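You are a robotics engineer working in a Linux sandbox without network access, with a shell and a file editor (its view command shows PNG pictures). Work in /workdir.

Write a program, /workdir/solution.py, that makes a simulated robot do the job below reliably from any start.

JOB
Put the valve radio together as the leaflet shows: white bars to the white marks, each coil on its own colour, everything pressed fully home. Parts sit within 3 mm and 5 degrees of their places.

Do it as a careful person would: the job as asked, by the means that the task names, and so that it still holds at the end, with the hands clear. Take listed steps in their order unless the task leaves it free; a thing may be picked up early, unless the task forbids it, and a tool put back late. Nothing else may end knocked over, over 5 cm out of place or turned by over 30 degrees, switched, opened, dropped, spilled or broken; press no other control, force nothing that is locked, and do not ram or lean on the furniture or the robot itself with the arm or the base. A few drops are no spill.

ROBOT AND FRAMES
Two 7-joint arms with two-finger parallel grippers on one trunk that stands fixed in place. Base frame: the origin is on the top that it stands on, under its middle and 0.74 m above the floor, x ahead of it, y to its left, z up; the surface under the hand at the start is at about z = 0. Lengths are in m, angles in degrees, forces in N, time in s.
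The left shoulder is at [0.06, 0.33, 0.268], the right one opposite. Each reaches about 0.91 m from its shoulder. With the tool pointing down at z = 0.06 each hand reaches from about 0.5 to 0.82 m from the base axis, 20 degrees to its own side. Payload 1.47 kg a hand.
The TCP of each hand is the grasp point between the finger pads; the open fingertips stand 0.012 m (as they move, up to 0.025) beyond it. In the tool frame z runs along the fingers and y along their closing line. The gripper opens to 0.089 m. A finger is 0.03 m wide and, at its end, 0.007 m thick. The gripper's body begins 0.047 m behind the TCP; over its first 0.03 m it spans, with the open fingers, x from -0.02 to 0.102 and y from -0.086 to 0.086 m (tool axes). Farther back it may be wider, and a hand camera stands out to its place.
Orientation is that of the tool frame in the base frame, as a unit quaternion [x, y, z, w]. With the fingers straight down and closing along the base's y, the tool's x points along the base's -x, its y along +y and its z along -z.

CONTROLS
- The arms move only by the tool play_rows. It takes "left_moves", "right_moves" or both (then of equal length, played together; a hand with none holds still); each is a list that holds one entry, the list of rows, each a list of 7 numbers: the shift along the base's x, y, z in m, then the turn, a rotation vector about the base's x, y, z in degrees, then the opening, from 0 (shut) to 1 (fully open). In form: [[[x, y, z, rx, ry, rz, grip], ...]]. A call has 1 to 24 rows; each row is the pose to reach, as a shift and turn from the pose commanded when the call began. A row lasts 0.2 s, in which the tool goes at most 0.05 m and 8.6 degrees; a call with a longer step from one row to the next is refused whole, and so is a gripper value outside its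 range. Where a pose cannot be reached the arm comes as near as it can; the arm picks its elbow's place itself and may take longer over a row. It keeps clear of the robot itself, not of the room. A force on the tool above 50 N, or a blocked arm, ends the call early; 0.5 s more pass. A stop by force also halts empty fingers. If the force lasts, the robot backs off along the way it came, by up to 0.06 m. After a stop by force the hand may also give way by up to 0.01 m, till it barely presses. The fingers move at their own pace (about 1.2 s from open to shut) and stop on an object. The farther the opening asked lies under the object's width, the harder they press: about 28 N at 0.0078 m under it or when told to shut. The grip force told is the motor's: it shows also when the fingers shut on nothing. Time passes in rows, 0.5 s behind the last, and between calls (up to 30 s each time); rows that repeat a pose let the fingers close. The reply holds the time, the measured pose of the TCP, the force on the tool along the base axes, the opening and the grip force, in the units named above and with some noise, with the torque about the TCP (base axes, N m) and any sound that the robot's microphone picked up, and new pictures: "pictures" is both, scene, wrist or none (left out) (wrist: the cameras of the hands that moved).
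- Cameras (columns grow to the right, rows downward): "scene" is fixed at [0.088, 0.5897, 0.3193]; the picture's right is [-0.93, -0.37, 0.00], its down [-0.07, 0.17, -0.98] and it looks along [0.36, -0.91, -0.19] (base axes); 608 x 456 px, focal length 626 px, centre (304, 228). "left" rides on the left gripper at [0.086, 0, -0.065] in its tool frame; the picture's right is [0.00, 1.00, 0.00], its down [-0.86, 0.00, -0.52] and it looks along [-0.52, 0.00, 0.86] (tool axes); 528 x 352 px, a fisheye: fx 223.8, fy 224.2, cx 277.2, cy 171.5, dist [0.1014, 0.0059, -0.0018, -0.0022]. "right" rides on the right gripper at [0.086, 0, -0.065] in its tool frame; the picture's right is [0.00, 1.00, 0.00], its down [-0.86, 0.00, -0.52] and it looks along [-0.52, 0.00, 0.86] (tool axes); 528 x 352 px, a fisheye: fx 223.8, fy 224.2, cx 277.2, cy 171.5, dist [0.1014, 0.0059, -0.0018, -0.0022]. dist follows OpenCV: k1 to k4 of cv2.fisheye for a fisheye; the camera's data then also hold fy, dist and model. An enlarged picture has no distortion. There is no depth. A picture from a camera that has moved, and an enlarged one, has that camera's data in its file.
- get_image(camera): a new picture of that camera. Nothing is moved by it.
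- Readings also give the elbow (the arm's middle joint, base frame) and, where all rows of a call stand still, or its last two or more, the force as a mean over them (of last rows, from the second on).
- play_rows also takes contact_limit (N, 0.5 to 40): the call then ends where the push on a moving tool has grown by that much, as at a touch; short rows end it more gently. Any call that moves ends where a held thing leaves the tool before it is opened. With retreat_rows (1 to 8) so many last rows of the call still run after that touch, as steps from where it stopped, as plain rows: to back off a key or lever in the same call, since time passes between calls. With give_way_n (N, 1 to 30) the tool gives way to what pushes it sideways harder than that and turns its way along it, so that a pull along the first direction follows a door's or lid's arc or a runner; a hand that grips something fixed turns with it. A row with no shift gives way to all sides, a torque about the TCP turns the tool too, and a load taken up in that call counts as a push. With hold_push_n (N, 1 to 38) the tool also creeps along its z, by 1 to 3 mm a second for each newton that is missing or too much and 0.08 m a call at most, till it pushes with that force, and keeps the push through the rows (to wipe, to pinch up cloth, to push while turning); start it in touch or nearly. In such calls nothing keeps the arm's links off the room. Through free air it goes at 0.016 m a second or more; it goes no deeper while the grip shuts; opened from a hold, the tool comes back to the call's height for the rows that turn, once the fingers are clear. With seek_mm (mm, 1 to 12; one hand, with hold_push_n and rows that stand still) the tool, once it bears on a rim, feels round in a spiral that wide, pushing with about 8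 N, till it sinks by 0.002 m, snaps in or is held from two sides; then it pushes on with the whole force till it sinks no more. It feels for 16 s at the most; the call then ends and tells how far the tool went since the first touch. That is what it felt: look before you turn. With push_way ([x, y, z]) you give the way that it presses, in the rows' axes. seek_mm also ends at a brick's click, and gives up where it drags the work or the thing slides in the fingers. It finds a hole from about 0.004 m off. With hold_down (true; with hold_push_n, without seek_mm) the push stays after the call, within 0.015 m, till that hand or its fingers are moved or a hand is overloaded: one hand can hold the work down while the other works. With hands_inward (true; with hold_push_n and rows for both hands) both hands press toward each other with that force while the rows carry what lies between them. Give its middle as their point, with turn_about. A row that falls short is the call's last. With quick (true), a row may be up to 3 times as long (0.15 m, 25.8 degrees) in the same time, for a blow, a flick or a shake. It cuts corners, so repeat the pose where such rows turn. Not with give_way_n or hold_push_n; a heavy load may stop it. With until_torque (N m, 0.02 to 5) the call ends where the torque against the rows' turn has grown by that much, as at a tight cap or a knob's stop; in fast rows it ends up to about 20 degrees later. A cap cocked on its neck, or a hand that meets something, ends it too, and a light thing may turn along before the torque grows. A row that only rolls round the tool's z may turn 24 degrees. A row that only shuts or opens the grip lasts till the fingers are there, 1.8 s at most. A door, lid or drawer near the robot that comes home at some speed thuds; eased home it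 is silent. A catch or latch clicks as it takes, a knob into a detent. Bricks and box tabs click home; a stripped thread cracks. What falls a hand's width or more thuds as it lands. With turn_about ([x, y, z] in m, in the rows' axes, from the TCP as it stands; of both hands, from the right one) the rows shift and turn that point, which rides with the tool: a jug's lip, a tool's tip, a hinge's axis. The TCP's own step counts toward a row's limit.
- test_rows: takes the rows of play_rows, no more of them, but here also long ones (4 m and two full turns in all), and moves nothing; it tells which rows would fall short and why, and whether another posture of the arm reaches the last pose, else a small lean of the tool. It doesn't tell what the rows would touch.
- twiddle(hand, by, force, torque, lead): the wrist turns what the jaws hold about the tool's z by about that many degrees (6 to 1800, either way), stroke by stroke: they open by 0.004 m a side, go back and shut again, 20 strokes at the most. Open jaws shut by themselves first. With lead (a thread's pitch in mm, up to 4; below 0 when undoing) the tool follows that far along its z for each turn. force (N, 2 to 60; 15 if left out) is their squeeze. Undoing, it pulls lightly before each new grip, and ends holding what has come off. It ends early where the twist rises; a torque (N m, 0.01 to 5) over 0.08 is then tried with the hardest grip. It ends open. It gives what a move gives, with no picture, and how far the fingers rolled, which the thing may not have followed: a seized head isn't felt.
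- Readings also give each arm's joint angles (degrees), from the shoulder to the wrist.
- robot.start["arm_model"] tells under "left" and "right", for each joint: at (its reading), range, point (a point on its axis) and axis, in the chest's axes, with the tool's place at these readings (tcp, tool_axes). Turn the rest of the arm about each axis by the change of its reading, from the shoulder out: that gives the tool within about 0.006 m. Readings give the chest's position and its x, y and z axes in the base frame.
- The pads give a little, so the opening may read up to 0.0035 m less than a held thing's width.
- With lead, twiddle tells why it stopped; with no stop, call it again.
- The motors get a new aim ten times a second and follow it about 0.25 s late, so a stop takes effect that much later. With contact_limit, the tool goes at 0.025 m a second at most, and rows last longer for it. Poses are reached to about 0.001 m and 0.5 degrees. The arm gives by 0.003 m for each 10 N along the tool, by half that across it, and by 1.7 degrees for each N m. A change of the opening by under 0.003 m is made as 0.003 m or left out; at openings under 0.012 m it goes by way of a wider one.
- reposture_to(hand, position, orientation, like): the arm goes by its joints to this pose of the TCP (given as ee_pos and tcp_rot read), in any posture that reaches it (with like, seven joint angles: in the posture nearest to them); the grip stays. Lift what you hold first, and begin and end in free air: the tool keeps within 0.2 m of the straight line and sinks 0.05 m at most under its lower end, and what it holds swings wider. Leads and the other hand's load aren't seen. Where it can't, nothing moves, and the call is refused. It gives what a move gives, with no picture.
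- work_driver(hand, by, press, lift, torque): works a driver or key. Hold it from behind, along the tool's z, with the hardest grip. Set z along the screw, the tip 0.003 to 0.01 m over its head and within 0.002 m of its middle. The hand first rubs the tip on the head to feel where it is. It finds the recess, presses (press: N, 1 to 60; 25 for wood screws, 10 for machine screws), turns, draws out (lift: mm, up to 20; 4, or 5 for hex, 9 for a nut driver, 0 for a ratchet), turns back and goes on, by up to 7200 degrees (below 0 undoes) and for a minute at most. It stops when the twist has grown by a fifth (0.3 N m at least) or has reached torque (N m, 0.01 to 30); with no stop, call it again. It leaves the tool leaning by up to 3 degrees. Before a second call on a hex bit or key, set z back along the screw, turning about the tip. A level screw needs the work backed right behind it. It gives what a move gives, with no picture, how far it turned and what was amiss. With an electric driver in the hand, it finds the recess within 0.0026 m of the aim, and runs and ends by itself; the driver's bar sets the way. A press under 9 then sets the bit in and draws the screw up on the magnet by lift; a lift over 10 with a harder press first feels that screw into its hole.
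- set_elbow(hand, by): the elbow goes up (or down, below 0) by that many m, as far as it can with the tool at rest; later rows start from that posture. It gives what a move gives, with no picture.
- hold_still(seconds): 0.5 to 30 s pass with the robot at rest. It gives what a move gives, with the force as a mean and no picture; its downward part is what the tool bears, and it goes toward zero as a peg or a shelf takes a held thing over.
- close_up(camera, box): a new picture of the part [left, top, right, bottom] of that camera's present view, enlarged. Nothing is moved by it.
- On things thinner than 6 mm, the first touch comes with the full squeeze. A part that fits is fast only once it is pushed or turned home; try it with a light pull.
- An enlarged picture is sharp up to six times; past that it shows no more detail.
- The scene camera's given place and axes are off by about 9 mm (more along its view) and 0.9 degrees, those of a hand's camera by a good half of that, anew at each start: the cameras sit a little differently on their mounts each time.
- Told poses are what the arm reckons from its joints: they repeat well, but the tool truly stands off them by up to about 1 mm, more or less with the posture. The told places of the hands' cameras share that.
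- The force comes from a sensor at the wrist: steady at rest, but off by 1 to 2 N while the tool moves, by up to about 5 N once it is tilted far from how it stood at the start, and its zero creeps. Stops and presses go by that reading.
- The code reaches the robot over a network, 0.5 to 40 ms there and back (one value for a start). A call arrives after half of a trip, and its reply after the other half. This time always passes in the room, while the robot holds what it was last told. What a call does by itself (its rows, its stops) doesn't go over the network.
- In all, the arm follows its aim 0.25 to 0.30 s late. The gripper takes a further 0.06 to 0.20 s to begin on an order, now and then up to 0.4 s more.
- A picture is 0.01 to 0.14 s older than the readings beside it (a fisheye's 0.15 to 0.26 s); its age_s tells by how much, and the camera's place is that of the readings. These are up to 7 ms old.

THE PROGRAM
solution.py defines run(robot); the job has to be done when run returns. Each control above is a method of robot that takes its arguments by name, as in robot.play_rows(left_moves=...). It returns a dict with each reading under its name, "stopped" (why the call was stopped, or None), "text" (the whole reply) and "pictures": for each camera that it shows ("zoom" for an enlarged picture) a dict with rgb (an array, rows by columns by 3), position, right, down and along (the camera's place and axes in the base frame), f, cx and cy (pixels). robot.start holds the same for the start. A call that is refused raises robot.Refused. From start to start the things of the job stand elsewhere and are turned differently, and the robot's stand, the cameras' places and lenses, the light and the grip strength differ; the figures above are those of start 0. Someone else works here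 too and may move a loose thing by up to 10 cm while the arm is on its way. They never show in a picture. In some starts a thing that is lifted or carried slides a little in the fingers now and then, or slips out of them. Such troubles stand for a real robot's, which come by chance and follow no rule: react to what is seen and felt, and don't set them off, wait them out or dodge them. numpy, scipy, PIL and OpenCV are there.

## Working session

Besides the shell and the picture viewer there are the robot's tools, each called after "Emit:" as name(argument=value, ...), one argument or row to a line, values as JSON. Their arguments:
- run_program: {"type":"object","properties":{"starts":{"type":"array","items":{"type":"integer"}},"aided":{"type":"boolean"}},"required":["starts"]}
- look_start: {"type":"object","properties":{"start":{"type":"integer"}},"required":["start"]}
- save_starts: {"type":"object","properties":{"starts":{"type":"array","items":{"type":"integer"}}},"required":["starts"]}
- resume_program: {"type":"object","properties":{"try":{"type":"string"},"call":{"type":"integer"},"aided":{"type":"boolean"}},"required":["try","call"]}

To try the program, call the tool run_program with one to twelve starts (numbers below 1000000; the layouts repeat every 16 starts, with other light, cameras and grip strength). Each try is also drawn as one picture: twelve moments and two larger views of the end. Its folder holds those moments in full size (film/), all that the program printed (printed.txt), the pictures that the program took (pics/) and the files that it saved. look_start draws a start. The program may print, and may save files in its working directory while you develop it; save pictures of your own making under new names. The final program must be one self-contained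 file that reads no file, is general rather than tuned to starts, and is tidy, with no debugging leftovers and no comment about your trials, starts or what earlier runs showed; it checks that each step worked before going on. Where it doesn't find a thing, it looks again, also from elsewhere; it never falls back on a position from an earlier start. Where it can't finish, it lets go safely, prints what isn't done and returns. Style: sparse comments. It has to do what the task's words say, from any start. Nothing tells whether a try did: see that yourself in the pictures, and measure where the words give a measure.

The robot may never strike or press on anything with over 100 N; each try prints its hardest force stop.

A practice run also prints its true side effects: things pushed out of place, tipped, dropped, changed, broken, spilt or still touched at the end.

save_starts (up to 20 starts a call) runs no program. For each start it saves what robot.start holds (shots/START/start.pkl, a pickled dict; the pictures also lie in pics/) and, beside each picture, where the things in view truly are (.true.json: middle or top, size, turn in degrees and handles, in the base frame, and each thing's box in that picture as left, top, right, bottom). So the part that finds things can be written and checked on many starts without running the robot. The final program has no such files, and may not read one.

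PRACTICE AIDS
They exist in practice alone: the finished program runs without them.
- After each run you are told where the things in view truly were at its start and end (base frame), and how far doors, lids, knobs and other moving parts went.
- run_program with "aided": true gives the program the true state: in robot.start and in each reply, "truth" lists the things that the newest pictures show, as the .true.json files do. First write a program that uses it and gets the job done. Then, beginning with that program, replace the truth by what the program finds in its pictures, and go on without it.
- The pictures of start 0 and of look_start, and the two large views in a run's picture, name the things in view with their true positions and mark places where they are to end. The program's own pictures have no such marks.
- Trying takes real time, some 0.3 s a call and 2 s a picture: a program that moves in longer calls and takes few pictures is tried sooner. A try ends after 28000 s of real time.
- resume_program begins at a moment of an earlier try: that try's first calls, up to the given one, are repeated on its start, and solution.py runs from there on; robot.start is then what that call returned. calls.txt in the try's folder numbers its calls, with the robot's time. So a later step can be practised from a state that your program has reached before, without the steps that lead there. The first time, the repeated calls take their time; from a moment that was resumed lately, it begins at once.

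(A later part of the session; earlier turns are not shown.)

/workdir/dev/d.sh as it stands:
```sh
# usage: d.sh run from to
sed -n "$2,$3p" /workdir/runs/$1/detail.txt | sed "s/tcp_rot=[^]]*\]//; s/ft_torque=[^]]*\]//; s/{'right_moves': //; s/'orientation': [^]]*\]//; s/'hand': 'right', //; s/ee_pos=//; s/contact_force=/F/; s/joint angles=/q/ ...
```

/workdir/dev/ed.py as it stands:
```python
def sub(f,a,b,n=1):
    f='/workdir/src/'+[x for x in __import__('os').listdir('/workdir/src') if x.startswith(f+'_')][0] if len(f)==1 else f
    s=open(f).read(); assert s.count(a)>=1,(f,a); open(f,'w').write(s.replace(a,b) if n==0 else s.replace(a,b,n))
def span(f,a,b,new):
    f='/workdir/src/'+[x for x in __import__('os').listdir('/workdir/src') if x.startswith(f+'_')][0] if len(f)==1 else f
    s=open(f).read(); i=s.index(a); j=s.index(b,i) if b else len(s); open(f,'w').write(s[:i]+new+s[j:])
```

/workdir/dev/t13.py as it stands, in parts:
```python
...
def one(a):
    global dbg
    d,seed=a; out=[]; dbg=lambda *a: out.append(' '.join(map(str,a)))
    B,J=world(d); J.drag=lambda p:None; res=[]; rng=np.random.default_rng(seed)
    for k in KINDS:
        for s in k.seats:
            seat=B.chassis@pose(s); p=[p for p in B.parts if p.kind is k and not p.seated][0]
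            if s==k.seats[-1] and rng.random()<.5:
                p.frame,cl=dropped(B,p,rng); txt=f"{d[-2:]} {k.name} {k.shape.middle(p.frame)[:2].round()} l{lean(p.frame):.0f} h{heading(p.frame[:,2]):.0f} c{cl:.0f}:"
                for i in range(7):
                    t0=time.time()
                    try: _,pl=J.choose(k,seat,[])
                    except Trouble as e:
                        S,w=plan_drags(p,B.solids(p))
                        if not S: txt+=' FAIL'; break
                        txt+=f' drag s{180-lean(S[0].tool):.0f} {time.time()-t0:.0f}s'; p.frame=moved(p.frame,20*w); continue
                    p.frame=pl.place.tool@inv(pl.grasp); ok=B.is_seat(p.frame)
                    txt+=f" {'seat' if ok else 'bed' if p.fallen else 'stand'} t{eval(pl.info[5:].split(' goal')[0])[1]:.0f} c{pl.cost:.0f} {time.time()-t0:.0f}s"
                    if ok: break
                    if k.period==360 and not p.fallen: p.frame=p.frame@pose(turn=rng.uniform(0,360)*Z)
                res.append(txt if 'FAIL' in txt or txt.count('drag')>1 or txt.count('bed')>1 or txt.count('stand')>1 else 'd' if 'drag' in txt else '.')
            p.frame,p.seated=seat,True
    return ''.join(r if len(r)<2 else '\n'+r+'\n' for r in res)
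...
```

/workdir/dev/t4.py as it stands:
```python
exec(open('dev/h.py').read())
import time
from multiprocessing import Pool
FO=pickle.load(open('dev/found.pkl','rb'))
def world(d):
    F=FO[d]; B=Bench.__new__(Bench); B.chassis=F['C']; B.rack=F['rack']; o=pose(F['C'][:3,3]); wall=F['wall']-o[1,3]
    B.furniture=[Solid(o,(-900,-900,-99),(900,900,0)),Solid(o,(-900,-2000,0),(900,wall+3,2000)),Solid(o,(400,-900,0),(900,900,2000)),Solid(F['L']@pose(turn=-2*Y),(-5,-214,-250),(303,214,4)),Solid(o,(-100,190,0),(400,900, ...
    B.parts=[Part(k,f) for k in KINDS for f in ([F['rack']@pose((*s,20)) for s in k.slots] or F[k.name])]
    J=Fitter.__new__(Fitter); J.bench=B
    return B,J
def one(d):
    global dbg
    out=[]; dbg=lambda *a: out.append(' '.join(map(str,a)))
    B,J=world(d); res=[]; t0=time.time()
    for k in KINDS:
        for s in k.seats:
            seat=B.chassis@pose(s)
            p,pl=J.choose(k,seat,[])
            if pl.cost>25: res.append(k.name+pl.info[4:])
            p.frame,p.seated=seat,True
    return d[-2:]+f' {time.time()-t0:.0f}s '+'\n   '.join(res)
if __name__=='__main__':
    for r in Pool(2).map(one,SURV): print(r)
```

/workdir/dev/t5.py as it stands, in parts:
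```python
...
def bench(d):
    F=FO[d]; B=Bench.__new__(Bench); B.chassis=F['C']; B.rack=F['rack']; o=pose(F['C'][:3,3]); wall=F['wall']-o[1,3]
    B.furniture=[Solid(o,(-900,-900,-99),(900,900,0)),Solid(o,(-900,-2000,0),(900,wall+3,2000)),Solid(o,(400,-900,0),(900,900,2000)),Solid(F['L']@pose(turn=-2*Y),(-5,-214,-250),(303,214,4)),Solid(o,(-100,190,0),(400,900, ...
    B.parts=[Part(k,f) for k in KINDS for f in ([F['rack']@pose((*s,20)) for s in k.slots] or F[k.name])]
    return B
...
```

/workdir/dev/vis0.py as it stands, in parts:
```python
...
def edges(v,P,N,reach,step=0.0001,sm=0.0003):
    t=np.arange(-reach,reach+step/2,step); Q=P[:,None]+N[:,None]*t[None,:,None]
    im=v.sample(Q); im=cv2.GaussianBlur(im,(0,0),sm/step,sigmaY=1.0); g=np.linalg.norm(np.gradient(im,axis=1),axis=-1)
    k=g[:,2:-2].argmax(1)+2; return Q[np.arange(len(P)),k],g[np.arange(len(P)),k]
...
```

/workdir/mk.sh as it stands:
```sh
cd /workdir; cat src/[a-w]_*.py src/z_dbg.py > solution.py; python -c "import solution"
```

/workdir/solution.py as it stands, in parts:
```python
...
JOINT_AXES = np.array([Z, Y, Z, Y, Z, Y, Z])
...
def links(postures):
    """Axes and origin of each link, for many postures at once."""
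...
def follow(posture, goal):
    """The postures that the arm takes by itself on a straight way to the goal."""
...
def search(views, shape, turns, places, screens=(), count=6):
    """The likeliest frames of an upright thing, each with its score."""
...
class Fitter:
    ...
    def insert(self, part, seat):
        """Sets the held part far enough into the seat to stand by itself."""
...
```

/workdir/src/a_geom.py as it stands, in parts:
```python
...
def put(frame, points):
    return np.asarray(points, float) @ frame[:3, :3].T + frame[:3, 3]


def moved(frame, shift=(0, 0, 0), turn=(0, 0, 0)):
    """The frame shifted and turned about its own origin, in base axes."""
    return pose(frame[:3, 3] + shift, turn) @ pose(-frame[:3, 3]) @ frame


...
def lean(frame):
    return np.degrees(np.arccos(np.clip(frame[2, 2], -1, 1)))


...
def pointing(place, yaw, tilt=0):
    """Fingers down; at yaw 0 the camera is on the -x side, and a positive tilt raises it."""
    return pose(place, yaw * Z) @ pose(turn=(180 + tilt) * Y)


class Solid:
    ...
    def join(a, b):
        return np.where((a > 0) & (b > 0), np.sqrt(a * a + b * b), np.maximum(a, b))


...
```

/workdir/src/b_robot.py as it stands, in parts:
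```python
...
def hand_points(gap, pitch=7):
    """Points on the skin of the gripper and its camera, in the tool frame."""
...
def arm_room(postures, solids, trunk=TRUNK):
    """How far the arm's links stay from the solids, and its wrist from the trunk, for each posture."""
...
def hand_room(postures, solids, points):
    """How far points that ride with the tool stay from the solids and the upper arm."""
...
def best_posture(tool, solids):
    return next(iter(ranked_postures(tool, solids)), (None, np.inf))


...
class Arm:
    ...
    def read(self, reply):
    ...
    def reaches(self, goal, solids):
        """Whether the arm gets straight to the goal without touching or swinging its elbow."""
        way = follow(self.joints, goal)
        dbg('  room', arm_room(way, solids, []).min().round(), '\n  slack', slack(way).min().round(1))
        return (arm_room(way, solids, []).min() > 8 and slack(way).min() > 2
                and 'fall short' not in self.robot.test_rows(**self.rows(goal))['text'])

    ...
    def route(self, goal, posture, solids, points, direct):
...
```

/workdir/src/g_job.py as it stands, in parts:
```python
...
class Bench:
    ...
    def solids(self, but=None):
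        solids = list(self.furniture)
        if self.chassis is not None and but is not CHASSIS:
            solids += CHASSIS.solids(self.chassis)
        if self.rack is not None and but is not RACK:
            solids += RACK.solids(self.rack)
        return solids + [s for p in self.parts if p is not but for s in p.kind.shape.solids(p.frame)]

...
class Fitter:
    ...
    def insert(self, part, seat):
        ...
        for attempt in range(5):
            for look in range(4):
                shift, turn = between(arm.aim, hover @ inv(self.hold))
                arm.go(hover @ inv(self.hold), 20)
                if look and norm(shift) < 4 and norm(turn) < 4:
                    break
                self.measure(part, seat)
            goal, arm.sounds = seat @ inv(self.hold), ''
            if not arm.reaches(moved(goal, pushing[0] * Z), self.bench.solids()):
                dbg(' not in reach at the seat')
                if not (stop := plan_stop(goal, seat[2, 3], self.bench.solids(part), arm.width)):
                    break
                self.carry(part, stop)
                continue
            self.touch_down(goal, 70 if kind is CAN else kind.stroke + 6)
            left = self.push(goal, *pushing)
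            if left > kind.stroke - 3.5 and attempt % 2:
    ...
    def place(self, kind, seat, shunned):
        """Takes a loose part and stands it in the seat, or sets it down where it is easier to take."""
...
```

```bash
cd /workdir && python - <<'E'
exec(open('dev/ed.py').read())
sub('g',"arm.reaches(moved(goal, pushing[0] * Z), self.bench.solids())","arm.reaches(moved(goal, pushing[0] * Z), self.bench.solids(part))")
E
cat > dev/ev.py <<'E'
import re,sys
prev=None;n=0;out=[]
for i,l in enumerate(open(f'/workdir/runs/{sys.argv[1]}/log.txt')):
    l=re.sub(r' +',' ',l.strip()); t=None
    if l.startswith('DROPPED'): t='\n@%d '%i+l.split(' [')[0]
    elif l.startswith('TROUBLE'): t='T:'+l[8:].replace('it ','')[:18]
    elif l.startswith('trouble in'): t='h:'+l[17:].replace('it ','')[:12] if 'slipped' not in l else None
    elif l.startswith('settled'): t='s'+l.split()[2]
    elif l.startswith('DRAG'): t='DRAG@%d'%i
    elif l.startswith(('DONE','ODD')): t=l.split()[0]
    elif l.startswith(('MISSED','SEEK')): t=l.split()[0]
    elif l.startswith('not in reach'): t='unreach'
    elif m:=re.match(r'(.*) plan \[\S+ (\S+),.*goal \d+ \[ ?\S+ \S+ (\S+)\] pitch (\d+)',l):
        z=float(m[3].rstrip('.')); t=f"{''.join(w[:2] for w in m[1].split())}>{'bed' if int(m[4]) else 'seat' if z>30 else 'stand'}{float(m[2]):.0f}"
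    if t:
        if out and out[-1][0]==t: out[-1][1]+=1
        else: out.append([t,1,i])
print(' '.join(t+(f'x{n}' if n>1 else '')+(f'@{i}' if t.startswith('T:') and 'slip' not in t else '') for t,n,i in out))
E
for s in 1024 1026; do python dev/ev.py 022_start$s | sed 's/unreachx5 h:does not go  *unreachx5 T:does not go in@[0-9]*/BUG/g' | cut -c1-1100; done
```

```text
smva>seat0 
@38 DROPPED 51 small valve T:slipped out of the s0.52 smva>seat0 BUG smva>seat0x2 BUG smva>seat0x2 BUG smva>seat0x2 BUG smva>seat0x2 BUG smva>seat0 T:the arm met someth@592 smva>seat5 smva>seat0 BUG smva>seat-5x2 BUG smva>seat0x2 BUG smva>seat0x2 BUG smva>seat0x2 BUG smva>seat0 T:is not where was@1176 s0.53 smva>seat0 BUG smva>seat-5x2 BUG s0.21 smva>seat0x2 BUG s0.25 smva>seat0x2 BUG s0.20 smva>seat0x2 BUG biva>seat-10x2 
@1762 DROPPED 2079 big valve T:slipped out of the s0.18 s0.56 s0.58 biva>stand65 h:no free way  unreachx4 T:no free way there@1837 s0.20 s0.13 s0.54 biva>stand-60 h:the arm met  unreachx5 T:the arm met someth@1912 s0.18 T:no free way there@1933 s0.21 T:no free way there@1955 s0.27 T:no free way there@1977 reco>seat5 DONE grco>seat0 DONE ca>seat0 BUG s0.06 s0.04 s0.03 s0.05 T:no free way there@2175 s0.23 T:no free way there@2196 s0.23 s0.07 T:no free way there@2221 s0.25 s0.59x2 ca>seat0 BUG s0.20 ca>seat0 BUG ca>seat0 T:is not where was@2437 s0.20 ca>seat0 T:is not where was@2461 s0.24 ca>seat0 BUG s0.21 ca>seat0 BUG s0.28 ca>seat0 BUG s0.27 ca>seat0 BUG cr>seat-5 T:is not where was@2869 s0.21 s0.47 cr>seat-5 T:is not where was@2898 s0.30 cr>seat-5 T:is not where was@2922 s0.29 cr>seat-5 T:is not where was@2947 s0.23 cr>seat-5 
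@2974 DROPPED 3626 crystal T:slipped out of the s0.23 s0.64 T:no grasp has room@2999 pl>bed-75 h:no free way  unreachx3 T:no free way there@3037 s0.17 T:no free way there@3055 s0.07 s0.08 s0.06 s0.64 pl>bed135 h:no free way  T:no free way there@3107 s0.27 s0.63 pl>bed85 BUG s0.22 s0.60 pl>bed-80 BUG s0.27 s0.58 pl>bed-65 h:no free way  T:no free way there@3361 blkn>seat0 
@3372 DROPPED 4189 black knob T:slipped out of the s0.20 s0.62 blkn>seat0 DONE crkn>seat0 
@3439 DROPPED 4286 cream knob T:slipped out of the s0.21 s0.54 crkn>bed-85 unreachx5 h:does not go  T:does not go in@3515 s0.23 s0.53 crkn>bed85 T:is not where was@3545 s0.24 crkn>bed85 T:is not where was@3568 s0.07 T:no free way there@3590 s0.23 crkn>bed85 T:is not where was@3614 crkn>bed85 T:is not where was@3621 s0.06 s0.18 crkn>bed85 T:is not where was@3647 s0.08 s0.09 s0.10 crkn>bed85 T:is not where was@3682 s0.22 crkn>bed85 T:is not where was@3706 s0.20 crkn>bed85 T:is not where was@3730 s0.22 crkn>bed85 T:is not where was@3753
smva>seat0 BUG smva>seat0 BUG smva>seat0x2 BUG smva>seat0x2 BUG smva>seat0x3 BUG smva>seat0x2 BUG smva>seat0 T:is not where was@674 smva>seat5 BUG smva>seat0 BUG smva>seat0x2 BUG smva>seat0x3 BUG smva>seat0x3 BUG smva>seat0 T:is not where was@1229 smva>seat0 BUG smva>seat0 BUG smva>seat0x2 BUG smva>seat0x2 BUG smva>seat0x2 BUG biva>seat10 biva>seat15 
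@1793 DROPPED 2087 big valve T:slipped out of the s0.57 s0.53 biva>bed85 T:slipped out of the s0.52 biva>stand-40 T:no free way there@1855 biva>stand-40 T:no free way there@1870 biva>stand-40 T:no free way there@1885 biva>stand-40 T:no free way there@1900 reco>seat15 DONE grco>seat5 DONE ca>seat0 
@1989 DROPPED 2346 can T:slipped out of the s0.58 s0.63 ca>seat0 BUG ca>seat0 BUG ca>seat0 BUG ca>seat0 BUG ca>seat0 BUG ca>seat0 T:is not where was@2485 ca>seat0 BUG ca>seat0 BUG ca>seat0 BUG ca>seat5 BUG ca>seat0 BUG cr>seat-10 T:is not where was@2967 s0.72 s0.14 s0.12x2 s0.10 T:is not in sight@3006 s0.18 s0.22 s0.23 s0.16 T:is not in sight@3036 s0.26 T:is not in sight@3059 s0.08 s0.09 s0.13x2 T:is not in sight@3097 s0.17 s0.13 s0.11 s0.07 T:is not in sight@3135 pl>seat35 h:no free way  MISSED T:no free way there@3166 s0.20 s0.06x2 s0.18 pl>seat-35 MISSED SEEK DONE blkn>seat0 DONE crkn>seat0 
@3298 DROPPED 4017 cream knob T:slipped out of the s0.19 s0.12 s0.09 s0.11 s0.61 crkn>bed130 crkn>seat-30 T:no free way there@3359 s0.06 s0.07 s0.17 s0.14 crkn>seat-30 T:no free way there@3389 s0.18 s0.22 s0.16 s0.13 crkn>seat-30 T:no free way there@3424 s0.06 s0.13 s0.21 s0.14 crkn>seat-30 T:no free way there@3455 s0.22 s0.11x2 s0.22 crkn>seat-30 T:no free way there@3491 crkn>seat-35 T:no free way there@3493 s0.07 s0.28 s0.18 crkn>seat-35 T:no free way there@3520 s0.10 s0.25 s0.09x2 crkn>seat-35 T:no free way there@3554 s0.19 s0.13 s0.27 crkn>seat-35 T:no free way there@3585 s0.23 s0.06 s0.08 s0.15 crkn>seat-35 T:no free way there@3618 s0.11 s0.06 s0.29 s0.11 crkn>seat-35 T:no free way there@3655
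```

```bash
cd /workdir && cat > dev/r.sh <<'E'
# usage: r.sh run from to (raw log line numbers)
sed -n "$2,$3p" /workdir/runs/$1/log.txt | grep -v '^  room\|^  slack\|^ found\|^rack\|^ chassis' | sed 's/  */ /g; s/\. / /g; s/\.\]/]/g; s/^\( jump .*\]\) \[[^]]*\]$/\1/' | cut -c1-${4:-160}; echo --
E
R="sh dev/r.sh"; $R 022_start1024 589 593; $R 022_start1024 1804 1816;  $R 022_start1024 1867 1880; $R 022_start1026 1818 1830; $R 022_start1026 1848 1856; $R 022_start1026 3352 3360; grep -h 'reposture' runs/022_start1024/detail.txt | grep -i 'stop' | grep -v 'stops so far' | cut -c1-20,400-700 | head -3; grep -h refused runs/022*/log.txt | cut -c1-150 | sed 's/[0-9.]\+/N/g' | sort | uniq -c
```

```text
 jump [ 336 -453 249] [-25 -35 1 145 1 70 -32]
TROUBLE it does not go in
small valve plan [10.0, 0.0, 0.0, 49.0] goal 1 [378 -29 45] pitch 0 10 cost 4 loose 0 tight 0 0 stops 0 0 lift 60 145
 jump [ 336 -453 250] [-25 -34 1 144 1 70 148]
TROUBLE the arm met something on its way
--
 in hand [-1.21 0.41 -0.5 ] [ 0.86 -0.71 -0.94] q0.58 at [ 335.2 -270.58 130.44] 174.0 TRUTH big valve [ 290 -257 135] yaw -52.0 tilt 84
 not in reach at the seat
 jump [ 273 -246 214] [ 9 -57 32 161 0 71 -139]
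 in hand [0.16 0.43 0.26] [-0.4 0.68 0.3 ] q0.57 at [ 333.88 -270.68 129.38] 158.1 TRUTH big valve [ 289 -256 134] yaw -57.0 tilt 84
 not in reach at the seat
--
 jump [ 273 -244 229] [ 12 -60 33 161 -3 72 44]
 locate [0.46 0.5 0 ] [ 333.85 -271.01 34.76] 161.3 q0.61 TRUTH big valve [ 289 -256 40] yaw -53.0 tilt 84
 locate [ 0.21 -0.18 0 ] [ 334.06 -271.19 34.76] 161.4 q0.60 TRUTH big valve [ 289 -256 40] yaw -53.0 tilt 84
 both [-0.08 0.11 -0.04] [ 333.97 -271.08 34.72] q0.60
 gripped 42.1 [ 0 -0.04 -0.27] [-0.08 -0.09 -0.26]
 jump [ 357 -254 258] [ 75 21 -52 106 -11 115 -30]
trouble in hand: the arm met something on its way
 jump [ 273 -244 229] [ 12 -60 33 161 -3 72 44]
 in hand [ 0.57 -0.3 -0.66] [ 0.13 0.21 -0.25] q0.59 at [ 334.77 -270.89 131.04] 159.0 TRUTH big valve [ 290 -256 135] yaw -58.0 tilt 84
--
 jump [ 357 -359 239] [ -6 -35 0 146 0 69 98]
 jump [ 493 -343 193] [-90 9 86 121 1 65 54]
 jump [ 412 -382 328] [-11 -24 2 124 1 80 24]
 jump [ 491 -301 193] [-84 -11 90 122 1 65 -58]
 jump [ 457 -332 193] [ 8 -19 -10 146 2 43 154]
 settled 3 0.53 [ 478.98 -322.81 20.17] 84 92 TRUTH big valve [ 479 -329 20] yaw 8.0 tilt 84
big valve plan [150.0, 85.0, 7.2, 61.8] goal 7 [107 -62 15] pitch 84 -180 cost 45 loose 8 tight 22 0 stops 0 0 lift 190 189
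 jump [ 469 -316 227] [ 3 -30 -1 157 -1 23 -87]
 locate [-0.94 -0.35 0 ] [ 480.27 -376.86 14.94] 91.5 q0.64 TRUTH big valve [ 479 -329 20] yaw 8.0 tilt 84
 locate [ 1.16 -0.34 0 ] [ 481.44 -377.2 14.94] 92.5 q0.62 TRUTH big valve [ 479 -329 20] yaw 8.0 tilt 84
 both [-1.5 0.34 0.31] [ 479.93 -376.85 15.25] q0.63
--
 jump [268 24 263] [ 141 -9 -82 111 1 84 -142]
 jump [471 -9 263] [ 14 24 26 81 -1 92 -146]
 candidate big valve 0.44 [ 447.63 -293.37 20.34] 84 101
 jump [ 461 -321 193] [ 63 -9 -64 126 0 67 42]
 jump [ 449 -265 193] [-47 -9 58 127 0 67 -40]
 jump [ 424 -304 193] [ 16 -26 -15 150 0 45 146]
 settled 3 0.52 [ 447.45 -293.55 20.65] 84 101 TRUTH big valve [ 448 -300 20] yaw -3.0 tilt 84
big valve plan [20.0, -40.0, -10.5, 62.2] goal 1 [ 301 -323 21] pitch 0 170 cost 59 loose 5 tight 31 0 stops 0 0 lift 189 169
TROUBLE no free way there
--
 jump [ 173 -115 222] [ -21 -33 51 138 36 106 -167]
 in hand [-0.59 -0.35 -0.52] [ 0.06 -1.68 -0 ] q0.82 at [ 172.78 -115.14 130.4 ] 7.7 TRUTH small cream knob [ 163 -115 129] yaw 90.0 tilt 91
 push [ 0.29 -0.08 0.06] [-0.2 0.2 0.8] 0
cream knob plan [0.0, -30.0, -8.5, 12.0] goal 1 [266 27 46] pitch 0 40 cost 63 loose 5 tight 0 0 stops 30 0 lift 69 144
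TROUBLE no free way there
--
```

```bash
cd /workdir && for s in 1024 1026; do grep -n "stopped\|left the\|leaves\|blocked\|leant" runs/022_start$s/detail.txt | grep -v "contact_limit" | sed 's/{.*right_width/ w/; s/right_joint angles=//' | cut -c1-260 | head -8; done; sh dev/r.sh 022_start1026 1831 1836; grep -c "jump" runs/022_start1024/log.txt
```

```text
696:696 reposture_to {'hand': 'right', 'position': [0.336, -0.453, 0.25], 'like': [-25.297, -34.463, 1.032, 144.197, 0.796, 70.202, 148.03], 'orientation': [-0.063, 0.998, 0.001, 0.001]} -> ee_pos=[0.351, -0.4443, 0.1565] tcp_rot=[0.765, -0.643, -0.003, 0.034]
2234:2234 play_rows {'right_moves': ([0.0, 0.0, 0.1457, 0.0, 0.0, 0.0, 0.0], 9)} -> ee_pos=[0.2735, -0.2465, 0.1993] tcp_rot=[0.958, -0.102, 0.176, 0.204] contact_force=[-0.6, -0.4, -0.5] ft_torque=[0.08, -0.06, 0.03] width=0.0421 joint angles=[37.7, -49.0, 12
2238:2238 reposture_to {'hand': 'right', 'position': [0.357, -0.254, 0.258], 'like': [75.023, 20.527, -52.094, 105.824, -11.349, 115.275, -30.306], 'orientation': [0.794, 0.346, -0.458, 0.2]} -> ee_pos=[0.2752, -0.2422, 0.23] tcp_rot=[0.964, -0.078, 0.161, 0.1
2141:2141 play_rows {'right_moves': ([0.0, 0.0, 0.1655, 0.0, 0.0, 0.0, 0.0], 10)} -> ee_pos=[0.4682, -0.3163, 0.1621] tcp_rot=[0.691, 0.675, 0.189, 0.176] contact_force=[-0.8, -1.0, -0.9] ft_torque=[0.13, -0.18, 0.05] width=0.0143 joint angles=[4.4, -20.2, -3.
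3923:3923 play_rows {'right_moves': ([0.0, 0.0, 0.0, 0.0, 0.0, 0.0, 0.0], 2), 'hold_push_n': 10, 'seek_mm': 3, 'push_way': [0, 0, -1]} -> ee_pos=[0.3237, -0.1899, 0.0829] tcp_rot=[0.669, -0.661, -0.239, -0.241] contact_force=[-1.5, -0.9, 0.4] ft_torque=[0.14, 
 gripped 41.5 [-0.04 -0.01 0.44] [ 0.04 0.02 -0.02]
trouble in hand: it slipped out of the fingers
TROUBLE it slipped out of the fingers
 jump [ 384 -171 263] [ 10 -34 19 145 -1 55 42]
 jump [ 400 -407 263] [ 0 -34 -19 144 5 60 -60]
 jump [ 249 -369 269] [ -7 -62 -11 155 1 86 -84]
--
854
```

```bash
cd /workdir && sh dev/d.sh 022_start1024 691 696 420; echo; sh dev/d.sh 022_start1024 2233 2239 420; echo; sh dev/d.sh 022_start1026 2138 2143 400; sh dev/d.sh 022_start1026 3923 3923 500
```

```text
691 reposture_to {'position': [0.336,-0.453,0.249],'like': [-25.445,-35.127,0.997,144.83,0.997,69.692,-31.796],} -> [0.3353,-0.4523,0.2495] F[0.0,0.4,-0.6] width=0.0324 q[-23.9,-35.4,-0.3,145.0,0.2,69.6,-31.2] 973.6 []
692 hold_still {'seconds': 0.5} -> [0.3353,-0.4523,0.2495] F[0.0,0.1,-0.5] width=0.0324 q[-23.9,-35.4,-0.3,145.0,0.2,69.6,-31.1] 974.6 []
693 play_rows ([0.0,0.0,-0.1902,0.0,0.0,0.0,0.0],7),'contact_limit': 3} -> [0.3355,-0.4525,0.08] F[-0.3,0.5,0.0] width=0.0324 q[-24.0,-17.3,-0.1,162.6,0.7,33.8,-31.7] 982.3 ["stopped in row 6 (right hand): the force on the tool changed by as much as was asked; the commanded pose now lies on the row's line,as far along as the tool got"]
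694 play_rows ([0.0,0.0,0.0,0.0,0.0,0.0,0.4494],2)} -> [0.3355,-0.4525,0.08] F[-0.2,0.1,-0.3] width=0.0396 q[-24.0,-17.3,-0.2,162.6,0.7,33.8,-31.7] 983.6 []
695 play_rows ([0.0,0.0,0.0,0.0,0.0,0.0,0.5056],2)} -> [0.3355,-0.4525,0.08] F[-0.1,0.1,-0.6] width=0.0443 q[-24.0,-17.3,-0.2,162.6,0.7,33.8,-31.7] 985.6 []
696 reposture_to {'position': [0.336,-0.453,0.25],'like': [-25.297,-34.463,1.032,144.197,0.796,70.202,148.03],} -> [0.351,-0.4443,0.1565] F[-0.3,0.4,-0.3] width=0.0443 q[-24.1,-24.4,4.8,152.6,-1.9,53.4,61.4] 988.3 [,'stopped (right hand): the force on the tool passed its limit at 50 N (the readings are from after the stop)']

2233 play_rows ([0.0,0.0,0.024,0.0,0.0,0.0,0.0],6)} -> [0.2741,-0.244,0.0832] F[-0.4,-0.2,0.1] width=0.0421 q[34.6,-30.5,12.5,173.6,-33.7,46.9,83.1] 3470.6 []
2234 play_rows ([0.0,0.0,0.1457,0.0,0.0,0.0,0.0],9)} -> [0.2735,-0.2465,0.1993] F[-0.6,-0.4,-0.5] width=0.0421 q[37.7,-49.0,12.0,163.7,-22.9,72.1,65.9] 3473.5 ['the right forearm leant on something,up to 52 N',HP52 N',,'stopped in row 8 (right hand): the arm was blocked']
2235 play_rows ([0.0019,0.0007,0.0,0.0,0.0,0.0,0.0],2)} -> [0.2759,-0.246,0.1992] F[-0.5,-0.5,-0.4] width=0.0421 q[37.4,-48.3,11.8,163.5,-23.1,71.7,65.9] 3474.4 [HP52 N',]
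2236 play_rows ([0.0,0.0,0.024,0.0,0.0,0.0,0.0],6)} -> [0.2754,-0.2462,0.2235] F[-0.5,-0.4,-0.6] width=0.0421 q[37.4,-49.9,11.6,160.4,-22.6,75.8,63.7] 3476.2 [HP52 N',]
2237 play_rows ([0.0,0.0,0.0053,0.0,0.0,0.0,0.0],2)} -> [0.2754,-0.2462,0.2285] F[-0.6,-0.3,-0.2] width=0.0421 q[37.3,-50.1,11.6,159.7,-22.5,76.5,63.2] 3477.1 [HP52 N',]
2238 reposture_to {'position': [0.357,-0.254,0.258],'like': [75.023,20.527,-52.094,105.824,-11.349,115.275,-30.306],} -> [0.2752,-0.2422,0.23] F[-0.5,-0.3,-0.1] width=0.0421 q[35.2,-50.5,12.4,159.2,-20.1,75.8,58.1] 3478.9 ['the right forearm leant on something,up to 36 N',HP52 N',,'stopped (right hand): the arm was blocked (forearm on something outside)']
2239 hold_still {'seconds': 0.5} -> [0.2752,-0.2422,0.23] F[-0.4,-0.4,-0.1] width=0.0421 q[35.3,-50.5,12.4,159.2,-20.1,75.8,58.1] 3479.9 [HP52 N',]

2138 play_rows ([0.0,0.0,0.0,0.0,0.0,0.0,0.0],2)} -> [0.4687,-0.3162,0.0383] F[-1.0,-1.1,-0.4] width=0.0415 q[-7.6,10.8,11.8,163.0,8.1,-23.6,-93.6] 3095.1 []
2139 hold_still {'seconds': 0.5} -> [0.4687,-0.3162,0.0383] F[-1.1,-0.9,-0.5] width=0.0415 q[-7.6,10.8,11.8,163.0,8.1,-23.6,-93.6] 3096.2 []
2140 play_rows ([0.0,0.0,0.024,0.0,0.0,0.0,0.0],6)} -> [0.469,-0.3158,0.062] F[-0.9,-0.8,-1.3] width=0.0415 q[-8.3,4.0,12.3,163.8,6.8,-17.6,-92.0] 3098.0 []
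2141 play_rows ([0.0,0.0,0.1655,0.0,0.0,0.0,0.0],10)} -> [0.4682,-0.3163,0.1621] F[-0.8,-1.0,-0.9] width=0.0143 q[4.4,-20.2,-3.6,162.2,-6.4,8.1,-82.0] 3099.6 ['stopped in row 6 (right hand): the held thing left the tool']
2142 play_rows ([0.002,0.0001,0.0,0.0,0.0,0.0,0.0],2)} -> [0.4703,-0.3164,0.1627] F[-1.1,-1.0,-0.7] width=0.0 q[4.5,-19.7,-3.8,161.8,-6.3,8.0,-82.1] 3100.6 []
2143 play_rows ([0.0,0.0,0.024,0.0,0.0,0.0,0.0],6)} -> [0.4704,-0.3162,0.1869] F[-1.1,-1.2,-0.6] width=0.0 q[5.2,-24.0,-4.2,160.2,-6.0,13.8,-82.4] 3102.4 []
3923 play_rows ([0.0,0.0,0.0,0.0,0.0,0.0,0.0],2),'hold_push_n': 10,'seek_mm': 3,'push_way': [0,0,-1]} -> [0.3237,-0.1899,0.0829] F[-1.5,-0.9,0.4] width=0.016 q[31.1,-17.4,-25.0,166.1,56.6,39.5,48.2] 6041.3 ['the right tool went since the first touch: [0.0028,-0.0031,-0.0064]','stopped in row 2 (right hand): it sank and bears again,or is held from two sides']
```

```bash
cd /workdir && sh dev/d.sh 022_start1024 2222 2232 300 | grep -v 'hold_still\|close_up'; cat dev/drift2.py; python - <<'E'
exec(open('dev/ed.py').read())
sub('/workdir/dev/t13.py',"                    p.frame=pl.place.tool@","""                    A=Arm.__new__(Arm); A.tool=pointing((380,-200,260),180); A.joints=best_posture(A.tool,B.solids())[0]
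                    for nm,st,S,pts in (('pick',pl.pick,B.solids(),hand_points(pl.width+12,16)),('place',pl.place,B.solids(p),np.r_[hand_points(pl.width,16),put(inv(pl.grasp),k.shape.edges[::25,0])])):
                        try: A.route(st.above,st.posture,S,pts,True)
                        except Trouble: txt+=f" FAILROUTE {nm} {A.joints.round()} {180-lean(A.tool):.0f} {st.above[:3,3].round()} {180-lean(st.above):.0f} {st.posture.round()} {arm_room(st.posture,S).round()} {hand_room(st.posture,S,pts).round()}"
                        A.tool,A.joints=st.above,st.posture
                    p.frame=pl.place.tool@""")
E
time python dev/t13.py 0 | grep -o 'FAILROUTE[^]]*\][^]]*\][^]]*\][^]]*\][^]]*\]' | sed 's/\.//g; s/  */ /g'
```

```text
2222 reposture_to {'position': [0.273,-0.244,0.229],'like': [11.982,-59.963,32.803,160.933,-2.625,71.646,43.848],} -> [0.2733,-0.2447,0.2286] F[-0.4,-0.5,0.6] width=0.054 q[12.3,-59.7,32.7,160.9,-3.1,71.7,44.1] 3457.2 []
2223 test_rows ([0.0,0.0,-0.1716,0.0,0.0,0.0,0.6067],6)} -> None ['every row is in reach']
2224 play_rows ([0.0,0.0,-0.0796,0.0,0.0,0.0,0.6067],5)} -> [0.2735,-0.2445,0.1489] F[-0.3,-0.2,0.5] width=0.054 q[13.1,-53.3,39.9,170.4,0.3,57.6,51.3] 3458.8 []
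2227 play_rows ([0.0003,0.0002,-0.0469,-0.0,-0.0,0.2639,0.6067],4)} -> [0.2728,-0.2443,0.102] F[-0.6,-0.2,0.5] width=0.054 q[14.4,-42.8,40.6,174.3,-5.4,46.5,61.6] 3461.7 []
2230 play_rows ([0.0001,-0.0002,-0.0431,0.0,-0.0,0.1165,0.6067],3),'contact_limit': 8} -> [0.2737,-0.2442,0.0587] F[-0.5,-0.5,0.2] width=0.054 q[31.0,-23.5,14.3,173.8,-39.6,40.9,89.3] 3466.3 []
2231 play_rows ([0.0,0.0,0.0,0.0,0.0,0.0,0.0],2)} -> [0.2736,-0.2443,0.0587] F[-0.6,-0.7,0.3] width=0.0421 q[31.0,-23.5,14.3,173.8,-39.5,41.0,89.3] 3467.8 []
import re, glob, sys
sys.path.insert(0,'/workdir')
from solution import *
np.set_printoptions(precision=0,suppress=True,linewidth=200)
def toolof(q):
    A,p=links(q)[6]; T=np.eye(4); T[:3,:3]=A[0]; T[:3,3]=p[0]; return T
Q=[];out=[]
for f in sorted(glob.glob(f'runs/{sys.argv[1]}_*/detail.txt')):
    prev=None
    for l in open(f):
        m=re.search(r'joint angles=(\[.*?\])',l)
        if not m: continue
        q=np.array(eval(m.group(1))); Q.append(q)
        if 'play_rows' in l and 'right_moves' in l and prev is not None and abs(q-prev).max()>3:
            p=follow(prev,toolof(q))[-1]; e=norm(links(p)[3][1]-links(q)[3][1])
            if e>9: out.append((e,f[5:17],l.split()[0],prev,q,p))
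        prev=q
Q=np.array(Q); print(Q.min(0),Q.max(0), np.sort(Q[:,3])[-400::40].round(1).tolist())
for o in sorted(out,key=lambda o:-o[0])[:14]: print(round(o[0]),*o[1:])
print(len(out))
FAILROUTE place [ 16 -41 -0 154 23 92 44] 34 [ 303 -459 259] 50 [ 109 44 -117 139 -9 83 109] [36] [40]
FAILROUTE place [ 34 -43 14 151 2 90 -21] 20 [ 394 -370 222] 20 [ 135 37 -135 144 6 61 -99] [36] [40]
FAILROUTE pick [ 22 -25 0 136 0 69 22] 0 [ 394 -366 223] 35 [ 132 40 -124 145 -3 61 -88] [36] [40]
FAILROUTE place [-115 -31 54 134 25 103 -16] 36 [ 184 -547 242] 55 [140 60 123 158 9 70 -96] [36] [40]
FAILROUTE pick [ 22 -25 0 136 0 69 22] 0 [ 96 -602 222] 45 [ 79 60 -130 163 -4 58 84] [36] [40]
FAILROUTE place [ 79 60 -130 163 -4 58 84] 45 [ 215 -593 244] 45 [-37 -62 -47 163 2 49 110] [36] [36]
FAILROUTE pick [ 22 -25 0 136 0 69 22] 0 [ 394 -489 221] 55 [-163 55 113 158 7 35 -80] [36] [40]
FAILROUTE place [-163 55 113 158 7 35 -80] 55 [ 220 -332 218] 35 [ -1 -57 -31 160 6 89 64] [36] [40]
FAILROUTE place [-45 -38 12 149 5 93 6] 25 [ 344 -441 257] 60 [ 111 52 -108 141 -11 74 103] [36] [40]
FAILROUTE pick [ 22 -25 0 136 0 69 22] 0 [ 444 -454 220] 6 [ 90 20 -114 124 18 71 126] [36] [17]
FAILROUTE place [ 90 20 -114 124 18 71 126] 6 [143 29 220] 5 [ 37 -27 34 140 21 61 -61] [36] [24]
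FAILROUTE pick [ 22 -25 0 136 0 69 22] 0 [145 25 162] 25 [-68 34 134 159 -9 30 134] [29] [28]
FAILROUTE place [-68 34 134 159 -9 30 134] 25 [ 334 -436 240] 65 [ 145 74 -118 173 -7 43 81] [36] [40]
FAILROUTE place [ 28 11 5 103 -13 79 -163] 18 [144 26 226] 10 [-50 41 130 142 -29 61 -21] [36] [30]
FAILROUTE pick [ 22 -25 0 136 0 69 22] 0 [147 26 225] 27 [-65 38 132 147 -3 51 135] [22] [40]
FAILROUTE place [-65 38 132 147 -3 51 135] 27 [313 -55 250] 65 [ 127 97 -123 171 -57 -90 103] [36] [40]
FAILROUTE pick [ 22 -25 0 136 0 69 22] 0 [ 429 -327 222] 45 [ 156 49 -140 170 -1 16 45] [36] [40]
FAILROUTE place [ 156 49 -140 170 -1 16 45] 45 [260 -66 216] 45 [167 26 -99 128 -12 82 -55] [36] [40]
FAILROUTE pick [ 22 -25 0 136 0 69 22] 0 [ 443 -397 221] 50 [ 112 38 -105 138 -16 57 102] [36] [40]
FAILROUTE place [ 112 38 -105 138 -16 57 102] 50 [ 257 -146 217] 40 [ 4 -43 58 145 -3 76 -70] [36] [40]
FAILROUTE pick [ 22 -25 0 136 0 69 22] 0 [ 417 -382 224] 16 [-157 36 145 149 -12 50 27] [36] [40]
FAILROUTE place [-157 36 145 149 -12 50 27] 16 [ 379 -368 225] 8 [-33 -40 25 151 15 59 11] [36] [40]
FAILROUTE place [-44 -1 30 119 9 93 14] 32 [ 289 -402 245] 55 [ 154 68 -128 165 -9 67 90] [36] [40]
FAILROUTE place [-25 -3 16 120 4 92 -1] 29 [ 222 -581 258] 55 [ 73 47 -110 137 -10 79 107] [36] [13]
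FAILROUTE place [-14 -49 -31 160 -6 46 147] 25 [ 229 -581 240] 65 [ 56 41 -91 129 -14 89 120] [36] [9]
FAILROUTE place [-89 -46 40 147 3 68 83] 25 [328 -72 246] 25 [ -75 22 115 123 2 78 -117] [36] [40]
FAILROUTE pick [ 22 -25 0 136 0 69 22] 0 [ 320 -535 100] 55 [-172 54 82 179 -21 -5 -73] [33] [40]
FAILROUTE place [-172 54 82 179 -21 -5 -73] 55 [ 203 -516 227] 35 [ 78 30 -127 135 5 95 -36] [24] [40]
FAILROUTE pick [ 22 -25 0 136 0 69 22] 0 [ 456 -428 222] 25 [ 127 32 -135 147 7 38 -140] [36] [40]
FAILROUTE place [ 127 32 -135 147 7 38 -140] 25 [ 256 -401 213] 65 [ 45 22 -73 123 9 116 164] [36] [40]
FAILROUTE pick [ 22 -25 0 136 0 69 22] 0 [ 316 -555 100] 55 [-173 55 88 176 1 -2 -88] [36] [15]
FAILROUTE place [-173 55 88 176 1 -2 -88] 55 [ 256 -171 217] 35 [ 26 -60 39 164 -2 63 -99] [36] [40]
FAILROUTE pick [ 22 -25 0 136 0 69 22] 0 [ 406 -536 221] 60 [ 78 50 -92 131 -11 61 109] [36] [40]
FAILROUTE place [ 78 50 -92 131 -11 61 109] 60 [ 269 -282 218] 30 [ 23 -57 -34 160 2 75 84] [36] [40]
FAILROUTE place [ -15 -3 23 120 8 94 -149] 32 [ 281 -464 247] 60 [ 94 33 -103 133 -14 95 -53] [36] [40]
FAILROUTE pick [ 22 -25 0 136 0 69 22] 0 [ 423 -371 223] 45 [ 148 51 -138 169 -0 19 55] [36] [40]
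FAILROUTE place [ 148 51 -138 169 -0 19 55] 45 [259 -64 216] 45 [166 26 -98 128 -12 82 -55] [36] [40]
FAILROUTE pick [ 22 -25 0 136 0 69 22] 0 [ 420 -378 222] 45 [ 135 50 -123 157 -3 38 73] [36] [40]
FAILROUTE place [ 135 50 -123 157 -3 38 73] 45 [ 297 -115 225] 45 [ 25 -62 42 171 -0 35 -122] [36] [40]
FAILROUTE pick [ 22 -25 0 136 0 69 22] 0 [ 380 -428 230] 33 [ 104 42 -114 135 5 73 148] [36] [40]
FAILROUTE place [ 30 -38 19 148 10 84 -9] 15 [ 426 -453 221] 15 [ 158 23 -172 144 -10 49 -129] [36] [40]
FAILROUTE pick [ 22 -25 0 136 0 69 22] 0 [ 421 -445 220] 55 [ 125 55 -120 167 -5 17 68] [36] [40]
FAILROUTE place [ 125 55 -120 167 -5 17 68] 55 [ 298 -115 227] 35 [ 24 -56 35 166 2 41 -130] [36] [40]
FAILROUTE pick [ 22 -25 0 136 0 69 22] 0 [142 35 226] 27 [-62 37 131 146 -3 50 137] [32] [40]
FAILROUTE place [-62 37 131 146 -3 50 137] 27 [258 -62 213] 65 [144 29 -70 121 -21 93 133] [36] [40]
FAILROUTE place [ -59 -38 37 154 37 36 -162] 26 [127 57 228] 20 [-67 31 143 146 -7 44 142] [36] [23]
FAILROUTE pick [ 22 -25 0 136 0 69 22] 0 [148 25 225] 27 [-65 38 132 147 -3 51 135] [24] [40]
FAILROUTE place [-65 38 132 147 -3 51 135] 27 [314 -55 250] 65 [ 127 97 -123 171 -57 -91 103] [36] [40]
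FAILROUTE pick [ 22 -25 0 136 0 69 22] 0 [ 437 -407 222] 45 [ 117 43 -112 144 -7 49 88] [36] [40]
FAILROUTE place [ 117 43 -112 144 -7 49 88] 45 [ 297 -115 225] 45 [ 24 -62 42 171 -0 35 -122] [36] [40]
FAILROUTE pick [ 22 -25 0 136 0 69 22] 0 [ 325 -246 225] 23 [ 153 36 -131 139 7 82 30] [36] [40]
FAILROUTE place [ 153 36 -131 139 7 82 30] 23 [160 -31 227] 2 [ 87 -30 -14 144 -6 67 47] [36] [40]
FAILROUTE place [-14 7 25 112 7 100 14] 40 [ 340 -483 243] 50 [ 78 20 -92 121 -16 94 134] [36] [14]
FAILROUTE pick [ 22 -25 0 136 0 69 22] 0 [ 402 -380 226] 41 [ 151 54 -143 169 3 27 27] [36] [40]
FAILROUTE place [ 151 54 -143 169 3 27 27] 41 [310 -49 252] 50 [ 19 -54 46 165 -5 23 -124] [36] [40]
FAILROUTE pick [ 22 -25 0 136 0 69 22] 0 [ 423 -373 222] 45 [ 120 40 -111 140 -9 60 98] [36] [40]
FAILROUTE place [ 120 40 -111 140 -9 60 98] 45 [ 296 -115 225] 45 [ 25 -62 42 171 -0 35 -122] [36] [40]
FAILROUTE place [ 87 21 -81 119 -17 84 -53] 45 [ 299 -170 187] 45 [-27 49 114 167 96 -92 -33] [19] [33]
FAILROUTE pick [ 22 -25 0 136 0 69 22] 0 [ 474 -334 222] 35 [ 120 32 -111 135 -7 53 -92] [36] [40]
FAILROUTE pick [ 22 -25 0 136 0 69 22] 0 [142 35 226] 27 [-62 37 131 146 -3 49 137] [32] [40]
FAILROUTE place [-62 37 131 146 -3 49 137] 27 [257 -62 213] 65 [144 29 -70 121 -21 93 133] [36] [40]
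FAILROUTE pick [ 22 -25 0 136 0 69 22] 0 [139 35 222] 19 [-70 35 144 149 -9 46 -38] [36] [26]
FAILROUTE place [-70 35 144 149 -9 46 -38] 19 [ 340 -399 257] 65 [ 90 32 -86 122 -16 101 -51] [36] [40]
FAILROUTE pick [ 22 -25 0 136 0 69 22] 0 [ 204 -455 226] 62 [ 154 69 -127 172 -13 79 123] [36] [35]
FAILROUTE place [ 154 69 -127 172 -13 79 123] 62 [335 -39 254] 30 [20 11 25 99 3 99 15] [36] [40]
FAILROUTE pick [ 22 -25 0 136 0 69 22] 0 [ 323 -577 227] 41 [ 111 50 -138 165 2 28 70] [36] [40]
FAILROUTE place [ 111 50 -138 165 2 28 70] 41 [ 211 -598 260] 45 [ 61 33 -109 127 -8 89 -61] [36] [23]
FAILROUTE pick [ 22 -25 0 136 0 69 22] 0 [ 368 -511 132] 45 [-168 43 112 174 -0 3 116] [36] [40]
FAILROUTE place [-168 43 112 174 -0 3 116] 45 [ 139 -558 225] 45 [ 88 55 -129 156 -5 73 99] [36] [40]
FAILROUTE pick [ 22 -25 0 136 0 69 22] 0 [ 441 -390 223] 42 [ 126 44 -120 150 -4 40 71] [36] [40]
FAILROUTE pick [ 22 -25 0 136 0 69 22] 0 [ 373 -428 223] 35 [ 98 39 -147 152 -119 -48 -75] [28] [40]
FAILROUTE place [ 98 39 -147 152 -119 -48 -75] 35 [ 206 -355 223] 55 [ 9 -65 45 167 -11 91 111] [36] [23]
FAILROUTE pick [ 22 -25 0 136 0 69 22] 0 [ 365 -420 222] 45 [ 141 66 -130 171 13 36 50] [36] [40]
FAILROUTE place [ 141 66 -130 171 13 36 50] 45 [260 -66 216] 45 [167 26 -99 128 -12 82 -55] [36] [40]
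FAILROUTE pick [ 22 -25 0 136 0 69 22] 0 [ 405 -264 223] 32 [ 140 24 -118 132 -9 73 -66] [36] [40]
FAILROUTE place [ 103 -47 -43 150 -2 77 -106] 29 [ 213 -594 258] 55 [ 68 46 -108 136 -10 80 -73] [36] [40]
FAILROUTE pick [ 22 -25 0 136 0 69 22] 0 [ 330 -544 222] 25 [ 112 43 -141 154 7 48 51] [36] [40]
FAILROUTE place [ 112 43 -141 154 7 48 51] 25 [ 202 -431 222] 25 [-45 -55 27 157 -0 88 118] [36] [40]
FAILROUTE pick [ 22 -25 0 136 0 69 22] 0 [ 189 -438 220] 55 [ 122 67 134 170 12 85 -106] [36] [24]
FAILROUTE place [ 122 67 134 170 12 85 -106] 55 [ 218 -593 245] 35 [ 78 40 -125 139 -2 75 -77] [36] [40]
FAILROUTE pick [ 22 -25 0 136 0 69 22] 0 [ 250 -516 222] 45 [ 54 101 -141 163 -113 -75 -32] [36] [40]
FAILROUTE place [ 54 101 -141 163 -113 -75 -32] 45 [ 143 -565 225] 45 [-89 -58 50 159 -5 68 94] [36] [40]
FAILROUTE pick [ 22 -25 0 136 0 69 22] 0 [145 24 132] 30 [-63 34 123 164 -7 19 128] [36] [31]
FAILROUTE place [-63 34 123 164 -7 19 128] 30 [ 294 -423 241] 60 [ 116 43 -110 142 -13 86 118] [36] [40]
real	3m41.421s
user	6m55.562s
sys	0m1.178s
```

```bash
cd /workdir && sh mk.sh && python dev/drift2.py '02[012]' | sed 's/\. / /g; s/\.\]/]/g; s/  */ /g'
```

```text
[-113 -99 -110 54 -58 -46 -167] [159 40 100 180 62 119 166] [174.6, 174.7, 174.9, 175.2, 175.4, 175.6, 176.1, 176.5, 176.9, 177.6]
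222 021_start100 303 [ -24 17 72 127 5 52 -106] [ -37 -8 77 116 28 76 -120] [ 224 44 -196 181 75 47 -166]
113 022_start102 2284 [ 14 -61 32 164 -2 69 45] [ 36 -53 12 163 -21 73 64] [ 13 -61 32 164 -2 69 45]
87 022_start102 2230 [ 14 -43 41 174 -5 46 62] [ 31 -24 14 174 -40 41 89] [ 5 -32 50 176 -10 34 70]
85 022_start102 2130 [ 10 -42 40 172 -1 48 -126] [ 29 -23 13 173 -34 41 -99] [ 2 -31 49 174 -5 35 -118]
81 022_start102 3818 [ 13 -57 45 174 -6 63 107] [ 15 -28 37 176 -33 47 139] [ 0 -39 62 178 -8 42 122]
72 021_start100 88 [-41 -71 29 157 18 85 159] [-48 -79 46 148 36 96 162] [-38 -69 43 149 29 89 172]
61 021_start100 543 [-53 -4 85 139 17 59 22] [-64 -7 96 139 20 58 19] [-51 6 84 140 7 56 30]
57 022_start102 3800 [ 12 -52 47 173 -9 62 111] [ 12 -30 44 174 -26 51 134] [ 1 -39 60 175 -11 48 123]
56 020_start67/ 180 [-50 -56 48 169 7 82 123] [-45 -35 45 173 -1 66 140] [-54 -43 59 173 11 67 130]
55 020_start69/ 678 [ 25 -52 22 175 -0 34 -137] [ 36 -50 6 174 -22 36 -123] [ 25 -52 22 175 -1 34 -137]
39 022_start102 3797 [ 6 -66 44 165 -6 74 94] [ 12 -52 47 173 -9 62 111] [ 6 -57 55 173 -0 61 104]
32 021_start100 614 [ 64 -2 -85 150 -18 37 135] [ 41 -33 -51 135 -32 77 146] [ 48 -38 -55 135 -37 81 151]
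29 022_start102 3812 [ 7 -66 44 165 -6 74 94] [ 11 -54 48 172 -7 63 108] [ 7 -58 53 172 -1 63 103]
22 022_start102 2249 [-25 11 74 130 6 48 -96] [ -27 -13 68 119 29 72 -110] [ -33 -18 73 118 33 74 -113]
25
```

```bash
cd /workdir && cat > dev/drift3.py <<'E'
import re, glob, sys
sys.path.insert(0,'/workdir')
from solution import *
np.set_printoptions(precision=1,suppress=True,linewidth=200)
def toolof(q):
    A,p=links(q)[6]; T=np.eye(4); T[:3,:3]=A[0]; T[:3,3]=p[0]; return T
def null(q):
    axes, origins = (np.concatenate(column) for column in zip(*links(q)))
    pivots = np.einsum('nij,nj->ni', axes, JOINT_AXES)
    n=np.linalg.svd(np.c_[np.radians(np.cross(pivots, origins[6] - origins)), pivots])[0][:,-1]; return n*np.sign(n[4])
R=[]
for f in sorted(glob.glob('runs/01[89]_*/detail.txt')+glob.glob('runs/02*/detail.txt')):
    prev=None
    for l in open(f):
        m=re.search(r'joint angles=(\[.*?\]) ([\d.]+)',l)
        if not m: continue
        q=np.array(eval(m[1])); t=float(m[2])
        if 'play_rows' in l and 'right_moves' in l and prev is not None and max(q[3],prev[3])>170:
            p=follow(prev,toolof(q))[-1]; n=null((p+q)/2)
            R.append((prev[3],p[3],q[3],100*n[3],(q-p)@n,t-t0,(toolof(q)-toolof(prev))[2,3],int(f[5:8]),int(f.split('start')[1].split('/')[0]),int(l.split()[0])))
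        prev=q;t0=t
R=np.array(R); print(len(R))
print(R[abs(R[:,4])>5])
for lo in range(170,181):
    S=R[(R[:,1]>=lo)&(R[:,1]<lo+1)]
    if len(S): print(lo,len(S),(abs(S[:,6])>20).sum(),(abs(S[:,4])>5).sum(),np.percentile(abs(S[:,3]),[50,90]))
E
python dev/drift3.py | sed 's/  */ /g'
```

```text
2447
[[ 169. 173.2 173.4 -0.9 -24.9 4.2 -63.3 18. 35. 142. ]
 [ 154.5 173.1 172.9 -1.8 11.9 2.9 -131.1 18. 37. 236. ]
 [ 169.1 173.1 173.3 -0.9 -24. 4.3 -62.3 19. 51. 179. ]
 [ 169.1 173.2 173.4 -0.9 -24.4 4.3 -63.1 20. 67. 180. ]
 [ 175.1 175.2 174.5 2. -32.3 1.2 0.2 20. 69. 678. ]
 [ 174.5 173.9 174.2 3.3 9.2 1.9 1.7 20. 69. 680. ]
 [ 174.2 170. 170.2 2.2 8.8 2.3 31.9 20. 69. 681. ]
 [ 172.5 174.4 172.8 2.8 -57.4 3.6 -44.1 22. 1024. 2130. ]
 [ 171.9 172.5 172.4 0.9 -12. 2.1 -19. 22. 1024. 2181. ]
 [ 170.4 174.3 174.3 0.4 -10.9 1.9 -47.9 22. 1024. 2227. ]
 [ 174.3 175.8 173.8 3.5 -57.6 3.6 -43.3 22. 1024. 2230. ]
 [ 165.4 173. 172.9 0.8 -15.3 1.9 -79.2 22. 1024. 3797. ]
 [ 172.9 175. 174.1 3. -28.5 1.9 -60.3 22. 1024. 3800. ]
 [ 174.1 173.6 173.3 4.1 -7.5 2.2 -30.1 22. 1024. 3803. ]
 [ 165.4 172.3 172.2 0.8 -11.2 1.8 -70.8 22. 1024. 3812. ]
 [ 173.9 177.5 176.1 3.3 -44.1 2.9 -83.2 22. 1024. 3818. ]]
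170 229 89 1 [0.4 1.4]
171 212 100 0 [0.4 1.3]
172 211 123 2 [0.4 1.4]
173 246 127 7 [0.3 0.9]
174 392 135 3 [0.4 0.7]
175 312 78 2 [0.3 1.6]
176 240 61 0 [0.4 2.2]
177 159 36 1 [0.6 3.6]
178 53 12 0 [0.3 1.9]
179 5 0 0 [2. 2.]
180 10 5 0 [6.9 6.9]
```

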